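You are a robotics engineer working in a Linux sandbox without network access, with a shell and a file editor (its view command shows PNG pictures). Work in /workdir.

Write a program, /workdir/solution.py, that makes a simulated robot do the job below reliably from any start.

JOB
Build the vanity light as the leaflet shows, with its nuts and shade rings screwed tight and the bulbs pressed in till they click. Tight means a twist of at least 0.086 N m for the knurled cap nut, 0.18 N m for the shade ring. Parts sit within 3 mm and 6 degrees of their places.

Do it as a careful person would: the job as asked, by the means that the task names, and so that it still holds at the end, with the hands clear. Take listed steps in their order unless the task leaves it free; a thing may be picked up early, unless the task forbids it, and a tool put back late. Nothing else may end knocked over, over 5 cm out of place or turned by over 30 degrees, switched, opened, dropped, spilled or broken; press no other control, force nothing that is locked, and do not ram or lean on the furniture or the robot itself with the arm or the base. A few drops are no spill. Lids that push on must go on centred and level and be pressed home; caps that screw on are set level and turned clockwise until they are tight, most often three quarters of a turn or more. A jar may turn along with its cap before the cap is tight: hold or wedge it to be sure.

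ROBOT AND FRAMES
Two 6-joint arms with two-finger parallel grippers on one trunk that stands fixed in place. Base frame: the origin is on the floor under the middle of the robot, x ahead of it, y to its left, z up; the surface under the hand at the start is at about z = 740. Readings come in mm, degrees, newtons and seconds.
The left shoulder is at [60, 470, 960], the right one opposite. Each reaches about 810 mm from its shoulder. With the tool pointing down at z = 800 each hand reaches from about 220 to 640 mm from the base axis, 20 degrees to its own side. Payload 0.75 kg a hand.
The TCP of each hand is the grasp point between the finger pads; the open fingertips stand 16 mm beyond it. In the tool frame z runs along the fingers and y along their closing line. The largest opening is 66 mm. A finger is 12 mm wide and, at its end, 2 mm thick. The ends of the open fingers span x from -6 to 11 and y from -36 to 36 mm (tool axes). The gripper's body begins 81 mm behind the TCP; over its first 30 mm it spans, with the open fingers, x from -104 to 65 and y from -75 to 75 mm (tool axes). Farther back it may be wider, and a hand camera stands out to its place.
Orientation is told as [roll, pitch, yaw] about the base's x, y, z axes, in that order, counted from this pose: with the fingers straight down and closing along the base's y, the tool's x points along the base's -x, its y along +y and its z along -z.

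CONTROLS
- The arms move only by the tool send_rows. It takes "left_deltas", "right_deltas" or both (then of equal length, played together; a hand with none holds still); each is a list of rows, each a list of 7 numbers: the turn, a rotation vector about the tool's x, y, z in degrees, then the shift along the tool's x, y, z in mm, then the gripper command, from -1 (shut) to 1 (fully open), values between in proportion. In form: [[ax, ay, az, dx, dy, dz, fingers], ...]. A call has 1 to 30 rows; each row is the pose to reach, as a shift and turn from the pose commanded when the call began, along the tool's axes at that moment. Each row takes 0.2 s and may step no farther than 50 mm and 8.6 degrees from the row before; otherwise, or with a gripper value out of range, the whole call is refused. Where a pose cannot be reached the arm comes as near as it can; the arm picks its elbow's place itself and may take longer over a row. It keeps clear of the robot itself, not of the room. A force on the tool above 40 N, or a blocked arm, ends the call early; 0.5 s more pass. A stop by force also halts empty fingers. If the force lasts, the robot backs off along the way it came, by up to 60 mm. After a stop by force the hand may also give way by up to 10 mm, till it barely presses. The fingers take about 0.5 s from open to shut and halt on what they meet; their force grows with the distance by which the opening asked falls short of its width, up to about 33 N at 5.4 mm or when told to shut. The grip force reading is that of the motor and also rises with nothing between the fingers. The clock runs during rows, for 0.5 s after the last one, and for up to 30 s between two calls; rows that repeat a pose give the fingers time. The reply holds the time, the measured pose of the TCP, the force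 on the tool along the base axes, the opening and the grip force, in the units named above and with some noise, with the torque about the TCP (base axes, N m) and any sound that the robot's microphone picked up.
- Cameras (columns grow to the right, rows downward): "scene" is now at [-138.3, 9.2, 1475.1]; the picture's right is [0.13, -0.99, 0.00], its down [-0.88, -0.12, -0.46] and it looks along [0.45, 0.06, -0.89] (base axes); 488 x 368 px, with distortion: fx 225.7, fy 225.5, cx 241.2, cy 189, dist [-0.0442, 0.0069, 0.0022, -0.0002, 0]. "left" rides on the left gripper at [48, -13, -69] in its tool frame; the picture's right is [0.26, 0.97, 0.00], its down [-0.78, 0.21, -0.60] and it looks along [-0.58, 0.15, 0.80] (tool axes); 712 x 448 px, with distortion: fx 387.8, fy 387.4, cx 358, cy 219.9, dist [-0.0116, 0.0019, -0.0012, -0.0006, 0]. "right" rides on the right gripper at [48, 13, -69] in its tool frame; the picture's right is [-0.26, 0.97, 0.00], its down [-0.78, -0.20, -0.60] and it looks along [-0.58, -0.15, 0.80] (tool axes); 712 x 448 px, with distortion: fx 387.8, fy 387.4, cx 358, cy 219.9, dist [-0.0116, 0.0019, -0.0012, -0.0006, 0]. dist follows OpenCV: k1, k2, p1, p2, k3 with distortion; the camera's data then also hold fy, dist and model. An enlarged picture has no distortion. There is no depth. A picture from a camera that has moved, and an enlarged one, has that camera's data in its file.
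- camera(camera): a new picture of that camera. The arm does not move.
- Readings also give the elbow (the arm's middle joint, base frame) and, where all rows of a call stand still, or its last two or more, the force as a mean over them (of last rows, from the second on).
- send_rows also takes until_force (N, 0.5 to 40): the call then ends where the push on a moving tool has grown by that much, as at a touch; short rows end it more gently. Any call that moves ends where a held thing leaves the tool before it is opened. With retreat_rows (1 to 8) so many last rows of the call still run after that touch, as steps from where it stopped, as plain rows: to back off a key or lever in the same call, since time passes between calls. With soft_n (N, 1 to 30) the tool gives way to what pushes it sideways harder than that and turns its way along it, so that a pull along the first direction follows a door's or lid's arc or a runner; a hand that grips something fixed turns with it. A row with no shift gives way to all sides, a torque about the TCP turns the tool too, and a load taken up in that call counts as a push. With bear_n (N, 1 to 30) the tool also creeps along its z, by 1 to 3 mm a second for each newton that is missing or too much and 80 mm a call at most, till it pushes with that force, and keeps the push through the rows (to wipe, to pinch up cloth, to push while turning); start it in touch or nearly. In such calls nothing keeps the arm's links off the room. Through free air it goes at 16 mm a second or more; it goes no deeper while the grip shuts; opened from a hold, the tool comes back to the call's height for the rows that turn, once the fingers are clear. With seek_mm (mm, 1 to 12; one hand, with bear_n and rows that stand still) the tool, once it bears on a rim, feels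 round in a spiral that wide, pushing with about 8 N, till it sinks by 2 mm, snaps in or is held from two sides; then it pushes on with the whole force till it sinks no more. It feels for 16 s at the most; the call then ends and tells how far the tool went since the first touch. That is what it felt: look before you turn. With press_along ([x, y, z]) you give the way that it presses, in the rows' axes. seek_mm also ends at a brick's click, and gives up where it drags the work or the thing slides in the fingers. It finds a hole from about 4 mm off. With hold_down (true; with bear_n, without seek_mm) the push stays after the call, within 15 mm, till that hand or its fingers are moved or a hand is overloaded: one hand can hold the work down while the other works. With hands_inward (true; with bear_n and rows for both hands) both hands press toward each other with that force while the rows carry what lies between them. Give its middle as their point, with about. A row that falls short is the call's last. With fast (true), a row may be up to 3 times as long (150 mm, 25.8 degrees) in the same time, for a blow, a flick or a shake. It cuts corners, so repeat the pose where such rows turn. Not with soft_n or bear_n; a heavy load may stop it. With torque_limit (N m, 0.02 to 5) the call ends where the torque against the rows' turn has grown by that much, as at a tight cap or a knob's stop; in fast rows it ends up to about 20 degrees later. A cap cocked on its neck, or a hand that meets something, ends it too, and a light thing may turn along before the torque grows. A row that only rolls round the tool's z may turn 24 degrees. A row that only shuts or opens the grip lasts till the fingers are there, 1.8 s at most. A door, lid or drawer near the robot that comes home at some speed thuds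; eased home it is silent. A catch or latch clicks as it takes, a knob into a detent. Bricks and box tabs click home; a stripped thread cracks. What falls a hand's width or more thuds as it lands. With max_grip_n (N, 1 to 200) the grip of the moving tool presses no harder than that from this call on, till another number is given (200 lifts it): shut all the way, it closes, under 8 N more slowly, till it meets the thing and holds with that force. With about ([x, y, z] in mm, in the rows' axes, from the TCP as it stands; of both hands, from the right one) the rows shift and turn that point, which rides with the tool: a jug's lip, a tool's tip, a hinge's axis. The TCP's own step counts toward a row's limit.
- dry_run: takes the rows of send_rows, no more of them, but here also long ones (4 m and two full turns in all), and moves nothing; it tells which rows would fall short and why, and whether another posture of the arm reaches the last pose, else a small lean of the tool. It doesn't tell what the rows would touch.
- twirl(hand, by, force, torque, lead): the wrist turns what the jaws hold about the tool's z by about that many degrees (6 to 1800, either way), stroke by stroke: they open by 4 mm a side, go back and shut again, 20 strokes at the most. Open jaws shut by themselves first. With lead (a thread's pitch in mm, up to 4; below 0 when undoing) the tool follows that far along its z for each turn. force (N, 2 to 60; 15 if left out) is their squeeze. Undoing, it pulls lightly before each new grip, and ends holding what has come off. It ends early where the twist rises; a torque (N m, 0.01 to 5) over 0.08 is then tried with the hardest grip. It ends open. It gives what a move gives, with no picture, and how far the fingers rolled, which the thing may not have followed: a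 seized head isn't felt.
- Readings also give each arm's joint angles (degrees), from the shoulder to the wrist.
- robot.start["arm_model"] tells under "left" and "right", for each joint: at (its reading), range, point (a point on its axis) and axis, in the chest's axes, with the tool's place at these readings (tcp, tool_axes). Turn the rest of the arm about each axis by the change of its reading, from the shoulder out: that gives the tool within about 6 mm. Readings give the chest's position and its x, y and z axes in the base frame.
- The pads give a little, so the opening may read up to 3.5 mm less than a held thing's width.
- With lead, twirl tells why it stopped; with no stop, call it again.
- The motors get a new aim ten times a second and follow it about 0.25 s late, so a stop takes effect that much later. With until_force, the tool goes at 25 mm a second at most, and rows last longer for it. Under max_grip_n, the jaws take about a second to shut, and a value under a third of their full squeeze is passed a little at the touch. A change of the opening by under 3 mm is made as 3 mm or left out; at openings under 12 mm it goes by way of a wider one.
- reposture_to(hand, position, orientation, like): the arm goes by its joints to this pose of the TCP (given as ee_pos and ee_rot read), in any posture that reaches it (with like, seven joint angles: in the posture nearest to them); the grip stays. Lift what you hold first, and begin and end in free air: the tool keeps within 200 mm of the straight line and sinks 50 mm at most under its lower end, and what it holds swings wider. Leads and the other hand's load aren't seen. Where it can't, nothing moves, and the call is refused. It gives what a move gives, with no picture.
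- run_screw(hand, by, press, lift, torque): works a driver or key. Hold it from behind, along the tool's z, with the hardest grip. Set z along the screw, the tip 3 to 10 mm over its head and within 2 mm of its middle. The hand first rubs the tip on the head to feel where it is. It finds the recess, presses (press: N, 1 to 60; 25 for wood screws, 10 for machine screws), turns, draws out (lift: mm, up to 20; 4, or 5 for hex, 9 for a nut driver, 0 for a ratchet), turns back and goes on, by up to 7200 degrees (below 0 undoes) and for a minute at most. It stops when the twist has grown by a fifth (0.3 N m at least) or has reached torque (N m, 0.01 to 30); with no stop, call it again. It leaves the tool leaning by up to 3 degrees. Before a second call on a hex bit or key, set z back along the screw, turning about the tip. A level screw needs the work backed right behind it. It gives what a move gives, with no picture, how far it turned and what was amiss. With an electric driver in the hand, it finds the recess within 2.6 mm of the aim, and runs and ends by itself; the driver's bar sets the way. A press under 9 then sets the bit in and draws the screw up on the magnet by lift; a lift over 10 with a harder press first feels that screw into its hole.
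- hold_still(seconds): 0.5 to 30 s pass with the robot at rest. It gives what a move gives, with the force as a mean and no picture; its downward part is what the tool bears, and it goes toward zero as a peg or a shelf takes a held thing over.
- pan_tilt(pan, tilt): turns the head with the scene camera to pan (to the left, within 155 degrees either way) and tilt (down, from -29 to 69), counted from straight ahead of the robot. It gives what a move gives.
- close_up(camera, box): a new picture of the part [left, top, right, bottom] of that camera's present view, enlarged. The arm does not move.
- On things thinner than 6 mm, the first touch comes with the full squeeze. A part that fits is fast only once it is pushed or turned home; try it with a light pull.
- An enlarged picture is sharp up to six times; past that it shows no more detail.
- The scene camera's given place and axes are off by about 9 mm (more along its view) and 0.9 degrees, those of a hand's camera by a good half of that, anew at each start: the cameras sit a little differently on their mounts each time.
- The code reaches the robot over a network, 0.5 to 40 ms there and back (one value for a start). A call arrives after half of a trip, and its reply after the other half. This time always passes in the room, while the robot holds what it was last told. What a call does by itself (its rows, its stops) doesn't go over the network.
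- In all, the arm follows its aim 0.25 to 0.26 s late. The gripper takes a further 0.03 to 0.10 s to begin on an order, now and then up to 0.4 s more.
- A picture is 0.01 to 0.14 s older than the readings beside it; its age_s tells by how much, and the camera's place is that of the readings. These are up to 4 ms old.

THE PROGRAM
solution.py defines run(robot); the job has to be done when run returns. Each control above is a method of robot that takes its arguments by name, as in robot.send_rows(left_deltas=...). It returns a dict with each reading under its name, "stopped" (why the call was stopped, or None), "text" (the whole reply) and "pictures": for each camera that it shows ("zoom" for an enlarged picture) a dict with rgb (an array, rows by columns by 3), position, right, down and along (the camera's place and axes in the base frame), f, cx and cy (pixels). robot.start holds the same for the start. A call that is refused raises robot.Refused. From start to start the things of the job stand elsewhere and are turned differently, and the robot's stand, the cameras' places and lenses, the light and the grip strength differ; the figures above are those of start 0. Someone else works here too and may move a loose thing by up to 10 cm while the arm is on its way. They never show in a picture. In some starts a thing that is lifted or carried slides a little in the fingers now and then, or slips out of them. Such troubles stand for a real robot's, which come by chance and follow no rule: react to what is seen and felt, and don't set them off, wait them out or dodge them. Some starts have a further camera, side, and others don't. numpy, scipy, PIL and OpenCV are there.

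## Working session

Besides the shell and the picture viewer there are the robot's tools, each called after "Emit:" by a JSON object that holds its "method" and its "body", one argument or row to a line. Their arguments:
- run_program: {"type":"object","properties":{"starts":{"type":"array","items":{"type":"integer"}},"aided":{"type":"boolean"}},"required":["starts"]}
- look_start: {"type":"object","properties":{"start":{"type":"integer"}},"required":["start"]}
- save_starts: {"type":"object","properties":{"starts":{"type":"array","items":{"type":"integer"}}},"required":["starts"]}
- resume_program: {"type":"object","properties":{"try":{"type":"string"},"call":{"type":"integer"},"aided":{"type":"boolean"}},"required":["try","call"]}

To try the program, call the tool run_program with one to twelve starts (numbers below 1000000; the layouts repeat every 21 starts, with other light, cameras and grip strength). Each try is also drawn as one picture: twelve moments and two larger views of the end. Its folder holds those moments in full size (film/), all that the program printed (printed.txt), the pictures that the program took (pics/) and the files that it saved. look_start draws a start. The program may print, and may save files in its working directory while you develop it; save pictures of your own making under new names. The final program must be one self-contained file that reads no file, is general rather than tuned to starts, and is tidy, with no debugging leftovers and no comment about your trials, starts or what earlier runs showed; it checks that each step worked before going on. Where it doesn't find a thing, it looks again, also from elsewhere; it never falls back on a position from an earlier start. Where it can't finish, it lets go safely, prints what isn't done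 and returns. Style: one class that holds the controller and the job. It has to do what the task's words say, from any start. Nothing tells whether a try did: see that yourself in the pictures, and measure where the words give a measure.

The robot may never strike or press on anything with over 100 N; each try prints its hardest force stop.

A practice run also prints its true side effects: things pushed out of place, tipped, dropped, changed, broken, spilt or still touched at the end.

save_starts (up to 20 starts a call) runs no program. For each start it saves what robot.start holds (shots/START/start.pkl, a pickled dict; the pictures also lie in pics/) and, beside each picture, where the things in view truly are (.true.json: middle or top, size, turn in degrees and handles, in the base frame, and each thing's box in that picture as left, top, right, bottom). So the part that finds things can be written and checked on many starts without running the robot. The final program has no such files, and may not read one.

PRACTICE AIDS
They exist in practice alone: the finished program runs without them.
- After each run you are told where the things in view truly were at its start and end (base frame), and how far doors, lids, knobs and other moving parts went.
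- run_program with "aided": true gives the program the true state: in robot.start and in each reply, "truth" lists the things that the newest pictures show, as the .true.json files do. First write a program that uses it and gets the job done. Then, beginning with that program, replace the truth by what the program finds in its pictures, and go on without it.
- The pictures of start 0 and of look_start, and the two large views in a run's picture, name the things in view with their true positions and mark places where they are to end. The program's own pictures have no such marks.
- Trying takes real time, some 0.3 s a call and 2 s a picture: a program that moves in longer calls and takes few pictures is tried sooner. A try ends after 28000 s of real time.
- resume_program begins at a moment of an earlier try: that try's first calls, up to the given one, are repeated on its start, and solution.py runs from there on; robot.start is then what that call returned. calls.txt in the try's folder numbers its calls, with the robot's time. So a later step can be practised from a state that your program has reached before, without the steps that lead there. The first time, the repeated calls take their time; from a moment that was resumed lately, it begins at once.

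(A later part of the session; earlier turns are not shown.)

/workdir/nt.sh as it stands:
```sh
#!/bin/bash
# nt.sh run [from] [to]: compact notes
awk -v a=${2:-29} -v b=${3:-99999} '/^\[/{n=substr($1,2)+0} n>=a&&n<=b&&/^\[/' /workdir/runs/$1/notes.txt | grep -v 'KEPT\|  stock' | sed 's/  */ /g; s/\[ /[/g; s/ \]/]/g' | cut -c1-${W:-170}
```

```bash
cd /workdir
W=150 ./nt.sh 024_start67 40 125 | grep -v -E "KEPT|calib|fixture hidden" | cut -c1-140 | awk '!/ grip .*turned/ || (++n%6==0)' | head -90
```

```text
[41 51.2] PICK bar left cost 0.5 grip 0 [330.46 146.66 748.64] lean 0 d 422 q456 [-2. 47. 42.] to 0.0
[43 54.5] part 0.86 0.86 n433 [-1.49 2.79 0.45] axis [-0. -0. 1.] z 749.1
[44 56.0] settle [1.34 0.14 0.27 -0.18 -0.12 0.19]
[45 57.5] gap 55.5 high -0.6
[46 58.8] DELIVER bar cost 0.3 0.0 lean 0 d 503 q456 [-2. 61. 53.]
[48 60.7] load 0.87 n524 [0.01 0.03 0.2 0.05 -0.22 -0.02] at [0.27 0.05 21.63] gap 55.5
[49 62.6] settle [-1.9 -1.24 1.87 -0.23 -0.17 -0.1]
[50 63.3] settle [2.85 -1.16 4.58 -0.25 -1.06 -0.3]
[51 64.1] settle [1.69 -0.87 4.42 -0.43 -0.66 -0.2]
[52 64.8] settle [1.56 -0.72 4.22 -0.33 -0.56 -0.2]
[53 65.9] lower to 53.5: 50.3 [-2.04 0.82] [-2.9, 2.7, 0.0]
[54 66.8] lower to 43.5: 42.1 [-0.53 -0.18] [-7.7, 6.1, -0.3]
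[55 67.9] lower to 15.0: 15.7 [-0.32 0.65] [-1.9, -0.7, 6.5]
[57 71.0] PICK nut right cost 6.6 grip 8 [480.6 -207.65 749.23] lean 35 d 514 q456 [-36. 69. 124.] to -70.0
[60 75.3] part 0.85 0.85 n60 [-1.18 4.79 1.51] axis [-0.01 0. 1.] z 750.7
[61 76.6] settle [-0.53 0.18 0.75 -0.2 -0. 0.]
[62 77.5] gap 16.5 high -1.1
[63 78.9] DELIVER nut cost 4.1 -70.0 lean 35 d 550 q456 [6. 31. -9.]
[65 81.6] load 0.81 n52 [-0.15 -0.11 0.33 0.04 1.09 -0.03] at [5.6 -0.12 19.12] gap 16.5
[66 83.2] settle [1.69 3.07 4.14 0.44 -0.11 0.04]
[67 83.9] settle [-0.28 0.02 3.84 -0.29 0.44 -0.1]
[68 84.8] lower to 42.0: 43.7 [0.85 -70.09] [-5.3, -7.6, 1.6]
[73 92.5] POST nut -70.0 left lean 0 d 550 q456 [-2. 72. -160.]
[74 93.8] settle [0.15 0.02 -0.66 0.1 0.07 -0.07]
[82 115.9] grip 17.2 [-1.9 0.34 46.53] twist -0.001 turned 882
[91 141.1] grip 16.5 [-1.44 0.28 46.01] twist 0.051 turned 1762
[97 158.5] STOPPED send_rows stopped in row 12 (left hand): the torque grew by the amount asked; the commanded pose is now the measured one
[99 160.9] UNSURE [0.03 1.17 0.64 -0.07 -0.02 0.]
[100 161.9] UNSURE [-0.04 1.43 0. -0.13 0.18 0.3]
[103 163.7] POST nut -70.0 left lean 0 d 553 q456 [-2. 72. -25.]
[104 164.9] settle [1.05 0.38 0.14 -0.04 -0.1 0.44]
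[105 165.6] settle [1.04 -0.24 2.23 -0.13 -0.07 0.55]
[106 166.4] settle [-0.36 -0.39 3.57 -0.09 0.34 0.67]
[109 169.9] HITCH the nut is not tight yet
[111 172.0] POST nut -70.0 left lean 0 d 549 q456 [-2. 71. -160.]
[112 173.5] settle [-0.17 -1.41 1.33 -0.2 0.02 -0.21]
[113 174.2] settle [0.82 -0.59 3.36 -0.07 -0.25 -0.41]
[114 174.9] settle [0.82 -0.49 3.56 -0.06 -0.25 -0.51]
[115 176.4] grip 17.0 [-1.06 1.3 39.25] twist 0.040 turned 2164
[117 178.9] HITCH the fingers missed the nut on its post
[119 179.9] POST nut -70.0 left lean 0 d 549 q456 [-2. 71. -160.]
[120 181.1] settle [2.01 0.56 0.46 -0.15 -0.12 0.04]
[121 181.8] settle [0.68 -0.66 2. -0.36 0.32 0.26]
[122 182.6] settle [0.05 -0.33 3.08 -0.31 0.46 0.27]
[125 186.4] HITCH the fingers missed the nut on its post
```

View /workdir/runs/024_start82/film.png

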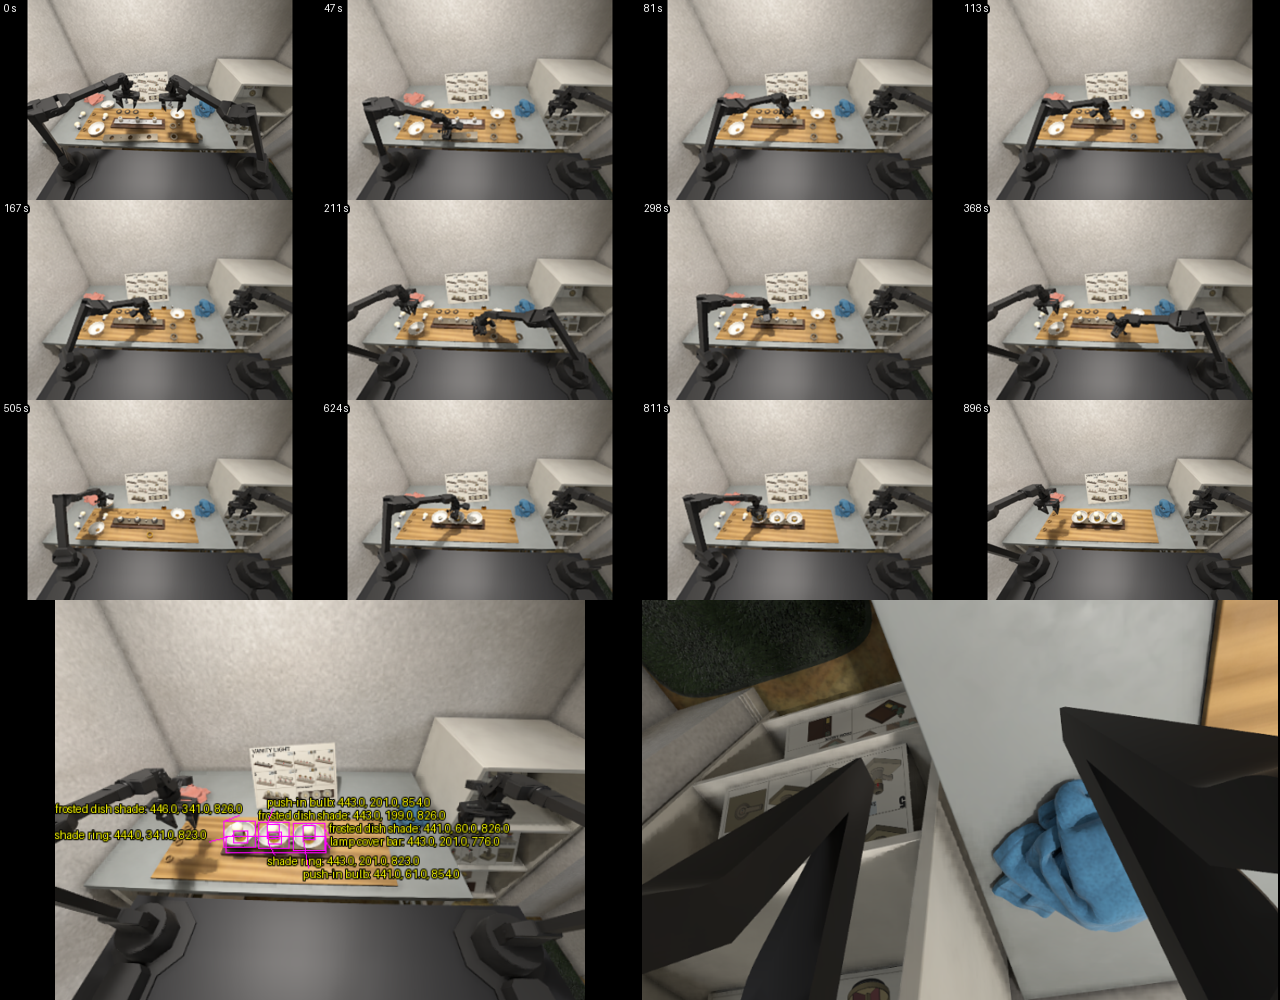

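```bash
cd /workdir && wc -l src/*.py && ls runs | tail -20
```

```text
   111 src/arms.py
   278 src/job.py
   143 src/look.py
   186 src/plan.py
   208 src/survey.py
   173 src/things.py
   372 src/vision.py
   429 src/work.py
  1900 total
022_start44
022_start45
022_start46
022_start48
023_start49
023_start50
023_start51
023_start52
023_start53
023_start54
023_start55
023_start56
024_start63
024_start66
024_start67
024_start69
024_start71
024_start72
024_start74
024_start82
```

```bash
cd /workdir && cat src/work.py
```

```text
    # ------------------------------------------------------------ taking and putting down

    def sight_part(self, arm, part, P):
        """Measures a loose part from close by. Returns its pose, spun as nearly like P as can be."""
        view, kind = self.snap(arm), part.kind
        self.sight_fixture(view, least=120)
        place = carry(P, (BALL if kind == "bulb" else SHAPES[kind]).middle)
        guesses = [P @ pose([0, y, 0]) for y in range(-160, 161, 20)] if kind == "bar" else [P] + self.rests(kind, place, 12)
        fit = self.fit_part(view, kind, guesses, self.spread_at_rest(kind, place), 18, self.in_the_way(self.standing(part)), tries=5)
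        self.note('    part %.2f %.2f n%d' % (fit.worth, fit.score, fit.count), difference(fit.T, P)[:3], 'axis', fit.T[:3, 2], 'z %.1f' % fit.T[2, 3])  #dbg
        if fit.worth < 0.42:
            self.phantoms.append((kind, place))
            self.forget(part)
            raise Hitch(f"the {kind} is not where it was")
        part.T = fit.T
        return fit.T if kind == "bar" else pose(fit.T[:3, 3], swing(P[:3, 2], fit.T[:3, 2]) @ P[:3, :3])

    def pick(self, parts, early=False):
        """Takes the handiest of these parts. If it lies otherwise than was thought, the grip is planned anew."""
        for _ in range(4):
            plan = self.plan_pick(parts, early)
            if plan.cost > 150:
                self.forget(parts[0])
                raise Hitch(f"no {parts[0].kind} can be reached")
            arm, part, grip = plan.arm, plan.part, self.grips_for(plan.part)[plan.grip]
            self.note('PICK', part.kind, arm.name, 'cost %.1f' % plan.cost, 'grip', plan.grip, plan.P[:3, 3], self.told(arm, plan.P @ grip.T), 'to', plan.way.slot.y if plan.way.slot else plan.way.goal[:2, 3])  #dbg
            self.fly(arm, plan.P @ grip.T @ pose([0, 0, -STAND_OFF]), grip.opening)
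            P, parts = self.sight_part(arm, part, plan.P), [part]
            if degrees_between(P[:3, 2], plan.P[:3, 2]) < 8 and np.linalg.norm(P[:3, 3] - plan.P[:3, 3]) < 20:
                break
        part.failed.append(plan.grip)
        self.take(arm, part, P, grip, early)
        part.failed.pop()

    def take(self, arm, part, P, grip, early):
        """Goes on to a part at the pose P, grips it and lifts it."""
        T = P @ grip.T
        q, distance = self.joints(arm, T)
        if distance > REACH + 3 or abs(q - np.clip(q, *LIMITS)).max() > 0.03:
            raise Hitch(f"the {part.kind} is out of reach")
        above = shifted(T, UP * 2.5 * grip.squashes)
        self.go(arm, T @ pose([0, 0, -32]), above, pace=0.5)
        self.settle(arm, above, [3, 0, FINGERTIP], 1.3 if grip.squashes else 2.2)
        if grip.squashes:
            self.sink_to(arm, T[2, 3])
        self.grip(arm, 0, free=False, max_grip_n=200)
        self.note('    gap', arm.gap, 'high %.1f' % (self.tool(arm)[2, 3] - T[2, 3]))  #dbg
        if not grip.gaps[0] < arm.gap < grip.gaps[1]:
            self.let_go(arm, grip.opening)
            raise Hitch(f"the fingers missed the {part.kind}")
        held = inverse(self.tool(arm)) @ P
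        held = shifted(held, [0, -(held @ grip.T @ pose([3, 0, FINGERTIP]))[1, 3], 0])
        if grip.squashes:
            self.ease_up(arm, held[:3, 3])
        arm.held = Record(part=part, T=held, grip=grip, early=early, misses=0, doubted=False)
        self.go(arm, self.tool(arm, self.raised(arm, self.tool(arm), 25)), pace=0.3, free=False, max_grip_n=200)
        if self.tool(arm)[2, 3] < T[2, 3] + 12:
            self.let_go(arm, grip.opening)
            raise Hitch(f"the {part.kind} does not come up")

    def sink_to(self, arm, height):
        """Lowers the tool the last few millimetres to a height."""
        for _ in range(3):
            above = self.tool(arm)[2, 3] - height
            if above > 1.2:
                self.go(arm, shifted(self.tool(arm), -UP * above), pace=0.2, free=False)

    def ease_up(self, arm, point):
        """Lifts a gasket off its peg or socket in small steps of the shoulder, while the wrist keeps it from rubbing there.
        It collapses as it comes free: the fingers need time to follow, and must not clamp the peg then."""
        start, shoulder = carry(self.tool(arm), point), arm.q[1]
        for count in range(1, 12):
            gone = carry(self.tool(arm), point) - start
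            self.note('      ease', gone)  #dbg
            if gone[2] > 10.5:
                break
            q = arm.q + self.wrist_step(arm, point, -gone, np.eye(6)[1] * -EASE * (1 if gone[2] > 0.5 else 0.4))
            q[1] = shoulder - count * EASE
            self.follow((arm, [(q, None)]), free=False, max_grip_n=200 if arm.gap > 45 else 7)

    def let_go(self, arm, opening):
        """Opens the fingers and draws them back."""
        arm.held = None
        if arm.opening != opening:
            self.grip(arm, opening, free=False)
        back = self.tool(arm) @ pose([0, 0, -STAND_OFF])
        self.go(arm, self.tool(arm) @ pose([0, 0, -20]), self.tool(arm, self.raised(arm, back, 1)), pace=0.6)

    def deliver(self, arm):
        """Takes the held part to its post, or to a place from which it can be taken there."""
        held = arm.held
        way = self.cheapest(arm, held.part, [regrip(held.grip, inverse(held.T))], np.zeros(1), held.early)
        if way.cost > 150 or held.misses > 3:
            way = self.way_down(arm)
        self.note('DELIVER', held.part.kind, 'cost %.1f' % way.cost, way.slot.y if way.slot else way.goal[:2, 3], self.told(arm, way.goal @ inverse(held.T)))  #dbg
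        if way.slot:
            self.insert(arm, way.slot, inverse(self.fixture) @ way.goal)
        else:
            self.put_down(arm, way.goal)

    def way_down(self, arm):
        """A free place for the held part that needs the least turn of the hand."""
        kind, P = arm.held.part.kind, self.pose_of(arm.held.part)
        places = self.resting_places(kind, [arm], self.relief(self.standing()), kind == "bulb")
        if not places:
            raise Hitch(f"there is no room for the {kind}")
        goal = min(places, key=lambda T: degrees_between(T[:3, 2], P[:3, 2]))
        return Record(cost=0, slot=None, goal=pose(goal[:3, 3], swing(P[:3, 2], goal[:3, 2]) @ P[:3, :3]))

    def put_down(self, arm, goal):
        held = arm.held
        self.fly(arm, shifted(goal, UP * 25) @ inverse(held.T))
        view = self.snap(arm)
        if held.misses < 6 and not held.grip.squashes:
            self.sight_load(view)
        self.sight_fixture(view, least=120)
        T = goal @ inverse(held.T)
        T = shifted(T, UP * max(MAT - carry(T, finger_points(arm.gap))[:, 2].min(), 0))
        self.go(arm, shifted(T, UP * 6), shifted(T, UP * -1.5), pace=0.3, free=False)
        self.note('    put down', difference(self.pose_of(held.part), goal) * D6)  #dbg
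        P = self.pose_of(held.part)
        held.part.T = pose([*P[:2, 3], MAT], swing(P[:3, 2], UP) @ P[:3, :3]) if goal[2, 2] > 0.8 else pose([*P[:2, 3], goal[2, 3]], goal)
        self.let_go(arm, held.grip.opening)

    # ------------------------------------------------------------ mounting

    def insert(self, arm, slot, spun):
        """Lowers the held part onto its post and lets go."""
        spec, held = KINDS[slot.kind], arm.held

        def at(height):
            return self.fixture @ pose([11 * spun[0, 2], slot.y + 11 * spun[1, 2], height], spun) @ inverse(held.T)

        self.fly(arm, self.lookout(arm, at(spec.entry + 4), slot))
        view = self.snap(arm)
        self.sight_load(view)
        if not self.sight_fixture(view) and not held.doubted:
            held.doubted = True
            return self.look_at_fixture(arm)
        hover = at(spec.entry + 3.5)
        self.go(arm, pose([*hover[:2, 3], max(view.tool[2, 3] - 10, hover[2, 3] + 12)], hover), hover, pace=0.6)
        self.settle(arm, hover, held.T[:3, 3], 0.6 if slot.kind == "nut" else 1.0)
        slot.clicks = self.clicks
        height = self.hook_on(arm, at) if slot.kind == "gasket" else self.lower(arm, at, spec)
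        self.unsettle_fixture(0.7, 0.15)
        if height > spec.caught:
            held.misses += 1
            self.go(arm, at(spec.entry + 15), pace=0.4)
            raise Hitch(f"the {slot.kind} did not go onto its post")
        self.mount(held.part, slot, spun)
        if slot.kind == "gasket":
            inward = shifted(self.tool(arm), unit(self.pose_of(held.part)[:3, 2] * [1, 1, 0]) * 3 + UP * 2)
            arm.held = None
            self.grip(arm, held.grip.opening, free=False)
            self.go(arm, inward, pace=0.2, free=False)
        self.let_go(arm, held.grip.opening)
        slot.done = spec.top is not None and height < spec.seat + 3.5

    def hook_on(self, arm, at):
        """A gasket that is lowered blindly catches on the socket's edge. So it comes tipped, its low side is drawn
        against the socket, from where it falls home if the inner finger is clear. Returns the height of its foot."""
        rest, part = MAT + SOCKET_TOP + 2.5 - carry(at(0), finger_points(arm.gap))[:, 2].min(), arm.held.part
        goal = at(rest) @ arm.held.T
        self.go(arm, at(rest), pace=0.2, free=False)
        if self.pose_of(part)[2, 3] > goal[2, 3] + 1.5:
            self.sink_to(arm, at(rest)[2, 3] + 0.5)
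        self.note('    tipped', (inverse(self.fixture) @ self.pose_of(part))[:3, 3], 'gap', arm.gap, 'tips %.1f' % (carry(self.tool(arm), finger_points(arm.gap))[:, 2].min() - MAT))  #dbg
        draw = goal[:3, 3] - 20 * goal[:3, 2] - self.pose_of(part)[:3, 3]
        self.follow((arm, [(arm.q + self.wrist_step(arm, arm.held.T[:3, 3], draw), None)]), free=False)
        self.note('    drawn', (inverse(self.fixture) @ self.pose_of(part))[:3, 3], 'gap', arm.gap)  #dbg
        return self.pose_of(part)[2, 3] - MAT

    def check_seat(self, slot):
        """Looks whether a part that was let go above its seat has fallen home, and pushes it down if not.
        One that will not go, like a gasket that hangs steeply on its socket, is to be taken off again."""
        spec, part = KINDS[slot.kind], slot.part
        arm = self.nearest_arm(carry(self.fixture, [0, slot.y, 0]))
        if slot.tries or np.linalg.norm(self.tool(arm)[:3, 3] - carry(self.fixture, [0, slot.y, 130])) > 70:
            arm = self.take_post(slot, SOCKET_TOP + 12, OPENING, (0, 90, 45, -45)[slot.tries % 4], 0)[0]
        else:
            slot.tries += 1
        view = self.snap(arm)
        self.sight_fixture(view)
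        fit = self.sight_post(view, slot)
        seen = fit.score > 0.45
        slot.done = seen and fit.height < spec.seat + 5
        if slot.done:
            return
        if slot.tries < 7 and (slot.kind != "gasket" or seen and degrees_between(fit.T[:3, 2], UP) < 31):
            return self.push_home(slot, fit.T[:3, 2] * [1, 1, 0])
        if seen:
            part.T, part.slot, slot.part = fit.T, None, None
        elif slot.tries > 3:
            self.forget(part)
        raise Hitch(f"the {slot.kind} is not seen on its seat")

    def mount(self, part, slot, spun=None):
        """Notes that a part is on its post, though not yet home."""
        part.T = pose([0, slot.y, getattr(KINDS[slot.kind], "seat" if slot.kind == "gasket" else "rest")], spun if slot.kind == "bar" else None)
        part.slot, slot.part, slot.turned, slot.snug, slot.tries = slot, part, 0.0, False, 0

    def lower(self, arm, at, spec):
        """Lowers the held part in steps, as long as it follows, and feels for the way where it has stuck.
        Returns the height of its foot."""
        for goal in [level for level in (spec.entry - 6, spec.entry - 16) if level > spec.rest + 2] + [spec.rest - 1]:
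            self.go(arm, at(goal), pace=0.25, free=False)
            height = goal + self.tool(arm)[2, 3] - at(goal)[2, 3]
            self.note('    lower to %.1f: %.1f' % (goal, height), (inverse(self.fixture) @ self.pose_of(arm.held.part))[:2, 3], self.reply[arm.name + '_force'])  #dbg
            if height > goal + 3.5 or self.reply["stopped"]:
                break
        if height > spec.caught and (arm.held.misses or height < spec.entry + 1.5):
            self.follow((arm, [(None, None)] * 3), free=False, bear_n=4, seek_mm=3, press_along=(-self.tool(arm)[2, :3]).tolist())
            height = self.pose_of(arm.held.part)[2, 3] - MAT
            self.note('    sought %.1f' % height, (inverse(self.fixture) @ self.pose_of(arm.held.part))[:2, 3])  #dbg
            if spec.rest + 4 < height < spec.caught:
                self.go(arm, shifted(self.tool(arm), UP * (spec.rest - height)), pace=0.25, free=False)
        return height

    def take_post(self, slot, height, opening, roll, pad):
        """Brings the fingers to just over a post, with the last joint at roll degrees and its axis pad mm
        beside the post's. Returns the arm, and its pose with the fingertips at that height."""
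        for look in (True, False):
            arm, T = self.over_post(slot, height)
            T = self.tool(arm, np.r_[self.joints(arm, T)[0][:5], math.radians(roll)]) @ pose([-pad, 0, 0])
            if look:
                self.fly(arm, self.tool(arm, self.raised(arm, T @ pose([0, 0, -45]), 1)), opening)
                if self.sight_fixture(self.snap(arm)) is False and slot.tries > 1:
                    slot.tries = 0
                    self.look_at_fixture(arm)
                    raise Hitch("the fixture was not where it had been")
        self.note('POST', slot.kind, slot.y, arm.name, self.told(arm, T))  #dbg
        slot.tries += 1
        return arm, T

    def push_home(self, slot, lean):
        """Pushes down a part that has stuck on its socket, with a finger on each side of the socket. The finger on
        the high side of a part that leans levels it, and draws it to the middle."""
        spec, (arm, T) = KINDS[slot.kind], self.over_post(slot, SOCKET_TOP)
        x, y, _ = lean @ T[:3, :3]
        roll = (math.degrees(self.joints(arm, T)[0][5] + math.atan2(-x, y)) + 90) % 180 - 90
        arm, T = self.take_post(slot, SOCKET_TOP + 14, 42, roll, 4.5)
        aside = lean * 3 / max(np.linalg.norm(lean), 0.25)
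        self.go(arm, shifted(T, aside), pace=0.4)
        self.settle(arm, shifted(T, aside), [4, 0, FINGERTIP], 1.0)
        self.go(arm, shifted(T, aside - UP * 7), shifted(T, -aside - UP * 17), shifted(T, UP * (spec.top - SOCKET_TOP - 20)),
                pace=0.07, free=False)
        height = carry(inverse(self.fixture) @ self.tool(arm), [4, 0, FINGERTIP])[2]
        self.note('    pushed to %.1f' % height, 'want', spec.top, self.reply[arm.name + '_force'])  #dbg
        self.unsettle_fixture(1, 0.3)
        self.let_go(arm, 42)
        if not -3.5 < height - spec.top < 4.5:
            raise Hitch(f"the {slot.kind} was not felt on its seat")
        slot.done = slot.kind != "gasket"

    def roll(self, arm, end, opening, step=23.9, **options):
        """Sets the grip, and then turns the last joint alone to the angle end, in steps (degrees)."""
        aim, by = arm.aim, end - math.degrees(arm.aim[5])
        angles = np.linspace(0, by, min(math.ceil(abs(by) / step), 29) + 1)[int(opening == arm.opening):]
        rows = [[0, 0, float(angle), 0, 0, 0, 2 * opening / OPENING - 1] for angle in angles]
        arm.aim, arm.opening, arm.way[5] = np.r_[aim[:5], math.radians(end)], opening, by > 0
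        self.take_readings(self.robot.send_rows(**{arm.name + "_deltas": rows}, **options))

    def take_thread(self, slot, foot, roll, pad):
        """Brings open fingers down round a nut or a ring whose foot is at that height."""
        thread = THREADS[slot.kind]
        arm, T = self.take_post(slot, foot + thread.grip[0], thread.opening, roll, pad)
        self.go(arm, T @ pose([0, 0, -20]), T, pace=0.4)
        self.settle(arm, T, [0, 0, FINGERTIP], 0.8)
        return arm

    def holds_thread(self, arm, slot):
        """Whether the fingers grip the nut or ring squarely, clear of what is below it."""
        spec, thread = KINDS[slot.kind], THREADS[slot.kind]
        tips = carry(inverse(self.fixture) @ self.tool(arm), [0, 0, FINGERTIP]) - [0, slot.y, 0]
        self.note('      grip', arm.gap, tips, 'twist %.3f' % self.twist(arm), 'turned %.0f' % slot.turned)  #dbg
        return (abs(arm.gap - thread.width) < 2 and np.linalg.norm(tips[:2]) < 7.5
                and spec.seat + 1.5 < tips[2] < slot.part.T[2, 3] + thread.grip[1])

    def leave_thread(self, arm, slot):
        self.unsettle_fixture(2, 0.5)
        self.relax(arm, THREADS[slot.kind].opening, max_grip_n=200)
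        self.let_go(arm, THREADS[slot.kind].opening)

    def run_down(self, slot):
        """Turns a nut or a ring clockwise, stroke by stroke, till it meets its seat or the hand has to be set anew."""
        spec, thread = KINDS[slot.kind], THREADS[slot.kind]
        arm, strokes = self.take_thread(slot, slot.part.T[2, 3], -160, 0.8), 0
        while strokes < 12:
            self.relax(arm, 0, max_grip_n=thread.squeeze)
            if not self.holds_thread(arm, slot):
                break
            before, near = arm.q[5], slot.turned > thread.turns - 450
            self.roll(arm, 135, 0, 10.5 if near else 23.9, torque_limit=thread.stop)
            strokes, slot.tries = strokes + 1, 0
            slot.turned += max(math.degrees(arm.q[5] - before), 60)
            slot.part.T[2, 3] = np.interp(slot.turned, [0, thread.turns], [spec.rest, spec.seat])
            if not self.holds_thread(arm, slot) or self.reply["stopped"] or self.twist(arm) > 0.6 * thread.tight:
                slot.snug = slot.turned > 0.7 * thread.turns
                break
            self.roll(arm, -160, thread.opening)
        self.leave_thread(arm, slot)
        if not strokes:
            if slot.tries > 3:
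                self.forget(slot.part)
            raise Hitch(f"the fingers missed the {slot.kind} on its post")
        if slot.turned > thread.turns + 900:
            slot.snug = True
            raise Hitch(f"the {slot.kind} does not meet its seat")

    def tighten(self, slot):
        """Turns a nut or a ring on in small steps, with the hardest grip, till the torque proves it tight."""
        thread, twists = THREADS[slot.kind], [0.0]
        arm = self.take_thread(slot, slot.part.T[2, 3], -25, 3.5)
        self.relax(arm, 0, max_grip_n=200)
        while self.holds_thread(arm, slot) and len(twists) * thread.step < 50:
            slot.done = min(twists[-2:]) > 0.7 * thread.tight and np.mean(twists[-2:]) > thread.tight
            if slot.done:
                slot.part.T[2, 3] = KINDS[slot.kind].seat
                break
            self.roll(arm, math.degrees(arm.aim[5]) + thread.step, 0)
            twists.append(self.twist(arm))
        self.leave_thread(arm, slot)
        if not slot.done:
            slot.snug = max(twists) > 0.7 * thread.tight
            raise Hitch(f"the {slot.kind} is not tight yet")

    def twist(self, arm):
        """The torque with which the part resists a clockwise turn."""
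        return -float(self.tool(arm)[:3, 2] @ self.reply[arm.name + "_ft_torque"])

    def press(self, slot):
        """Presses a bulb down by its top till it clicks."""
        arm, T = self.take_post(slot, KINDS["bulb"].rest + GLOBE + 21.4, 14, 0, 5)
        hover, sunk = shifted(T, UP * 6), 0.0
        self.go(arm, hover, pace=0.4)
        self.settle(arm, hover, [4, 0, FINGERTIP], 1.0)
        for depth in (4, 8, 12, 16, 21, 27, 34):
            self.go(arm, shifted(T, UP * -depth), pace=0.2, free=False)
            sunk = T[2, 3] - self.tool(arm)[2, 3]
            self.note('    press', depth, difference(self.tool(arm), T) * D6, self.reply[arm.name + '_force'])  #dbg
            if self.clicks > slot.clicks or self.reply["stopped"] or sunk > 10:
                break
        self.unsettle_fixture(1, 0.3)
        self.let_go(arm, 14)
        self.grip(arm, OPENING)
        fit = self.sight_post(self.snap(arm), slot)
        if self.clicks == slot.clicks and slot.tries < 3:
            if sunk > 10 and fit.score < 0.5:
                self.forget(slot.part)
            raise Hitch("the bulb did not click")
        if self.clicks == slot.clicks:
            print("A bulb was pressed three times, but no click was heard.")
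        slot.part.T[2, 3], slot.done = KINDS["bulb"].seat, True

    # ------------------------------------------------------------ the job

    def finish(self, slot):
        """Takes a part that is on its post a step further home."""
        if slot.kind in THREADS:
            (self.tighten if slot.snug else self.run_down)(slot)
        else:
            (self.press if slot.kind == "bulb" else self.check_seat)(slot)

    def advance(self, kind):
        """Takes the next step toward having all parts of a kind mounted."""
        holder = next((arm for arm in self.arms if arm.held), None)
        begun = next((slot for slot in self.slots if slot.part and not slot.done), None)
        if holder:
            self.deliver(holder)
        elif self.last_seen:
            self.search(*self.last_seen.popitem())
        elif begun:
            self.finish(begun)
        elif self.perched() and kind != "bulb":
            self.pick(self.perched(), early=True)
        elif not self.loose(kind):
            self.search(kind)
        elif kind == "shade" and len(self.loose(kind)) == 3 and self.shut_in():
            self.pick(self.shut_in(), early=True)
        else:
            self.pick(self.loose(kind))

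    def persist(self, done, step, *arguments):
        """Repeats a step till done() holds. It gives up after too many hitches or steps."""
        hitches = 0
        for _ in range(90):
            if done():
                return
            try:
                step(*arguments)
            except (Hitch, self.robot.Refused) as hitch:
                self.note('HITCH', hitch)  #dbg
                hitches += 1
                if not isinstance(hitch, Hitch):
                    self.take_bearings()
                if hitches > 14:
                    raise
        raise Hitch("the work does not get on")

    def build(self):
        self.persist(lambda: self.parts, self.survey)
        for kind in KINDS:
            self.persist(lambda: all(slot.done for slot in self.slots if slot.kind == kind), self.advance, kind)

    def withdraw(self, arm):
        """Sets down what the hand holds, and takes the hand out of the way."""
        if arm.held:
            arm.held.misses += 2
            self.put_down(arm, self.way_down(arm).goal)
        self.fly(arm, self.parking(arm), OPENING)
        arm.parked = True

    def work(self):
        try:
            self.build()
        except (Hitch, self.robot.Refused) as hitch:
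            print(f"Stopped: {hitch}.")
        for arm in sorted(self.arms, key=lambda arm: not arm.held) if self.fixture is not None else ():
            try:
                self.persist(lambda: arm.parked and not arm.held, self.withdraw, arm)
            except (Hitch, self.robot.Refused) as hitch:
                print(f"The {arm.name} hand could not be withdrawn: {hitch}.")
        undone = [slot.kind for slot in self.slots if not slot.done]
        print("Not done: " + ", ".join(undone) + "." if undone else "The vanity light is built.")


def run(robot):
    VanityLight(robot).work()
```

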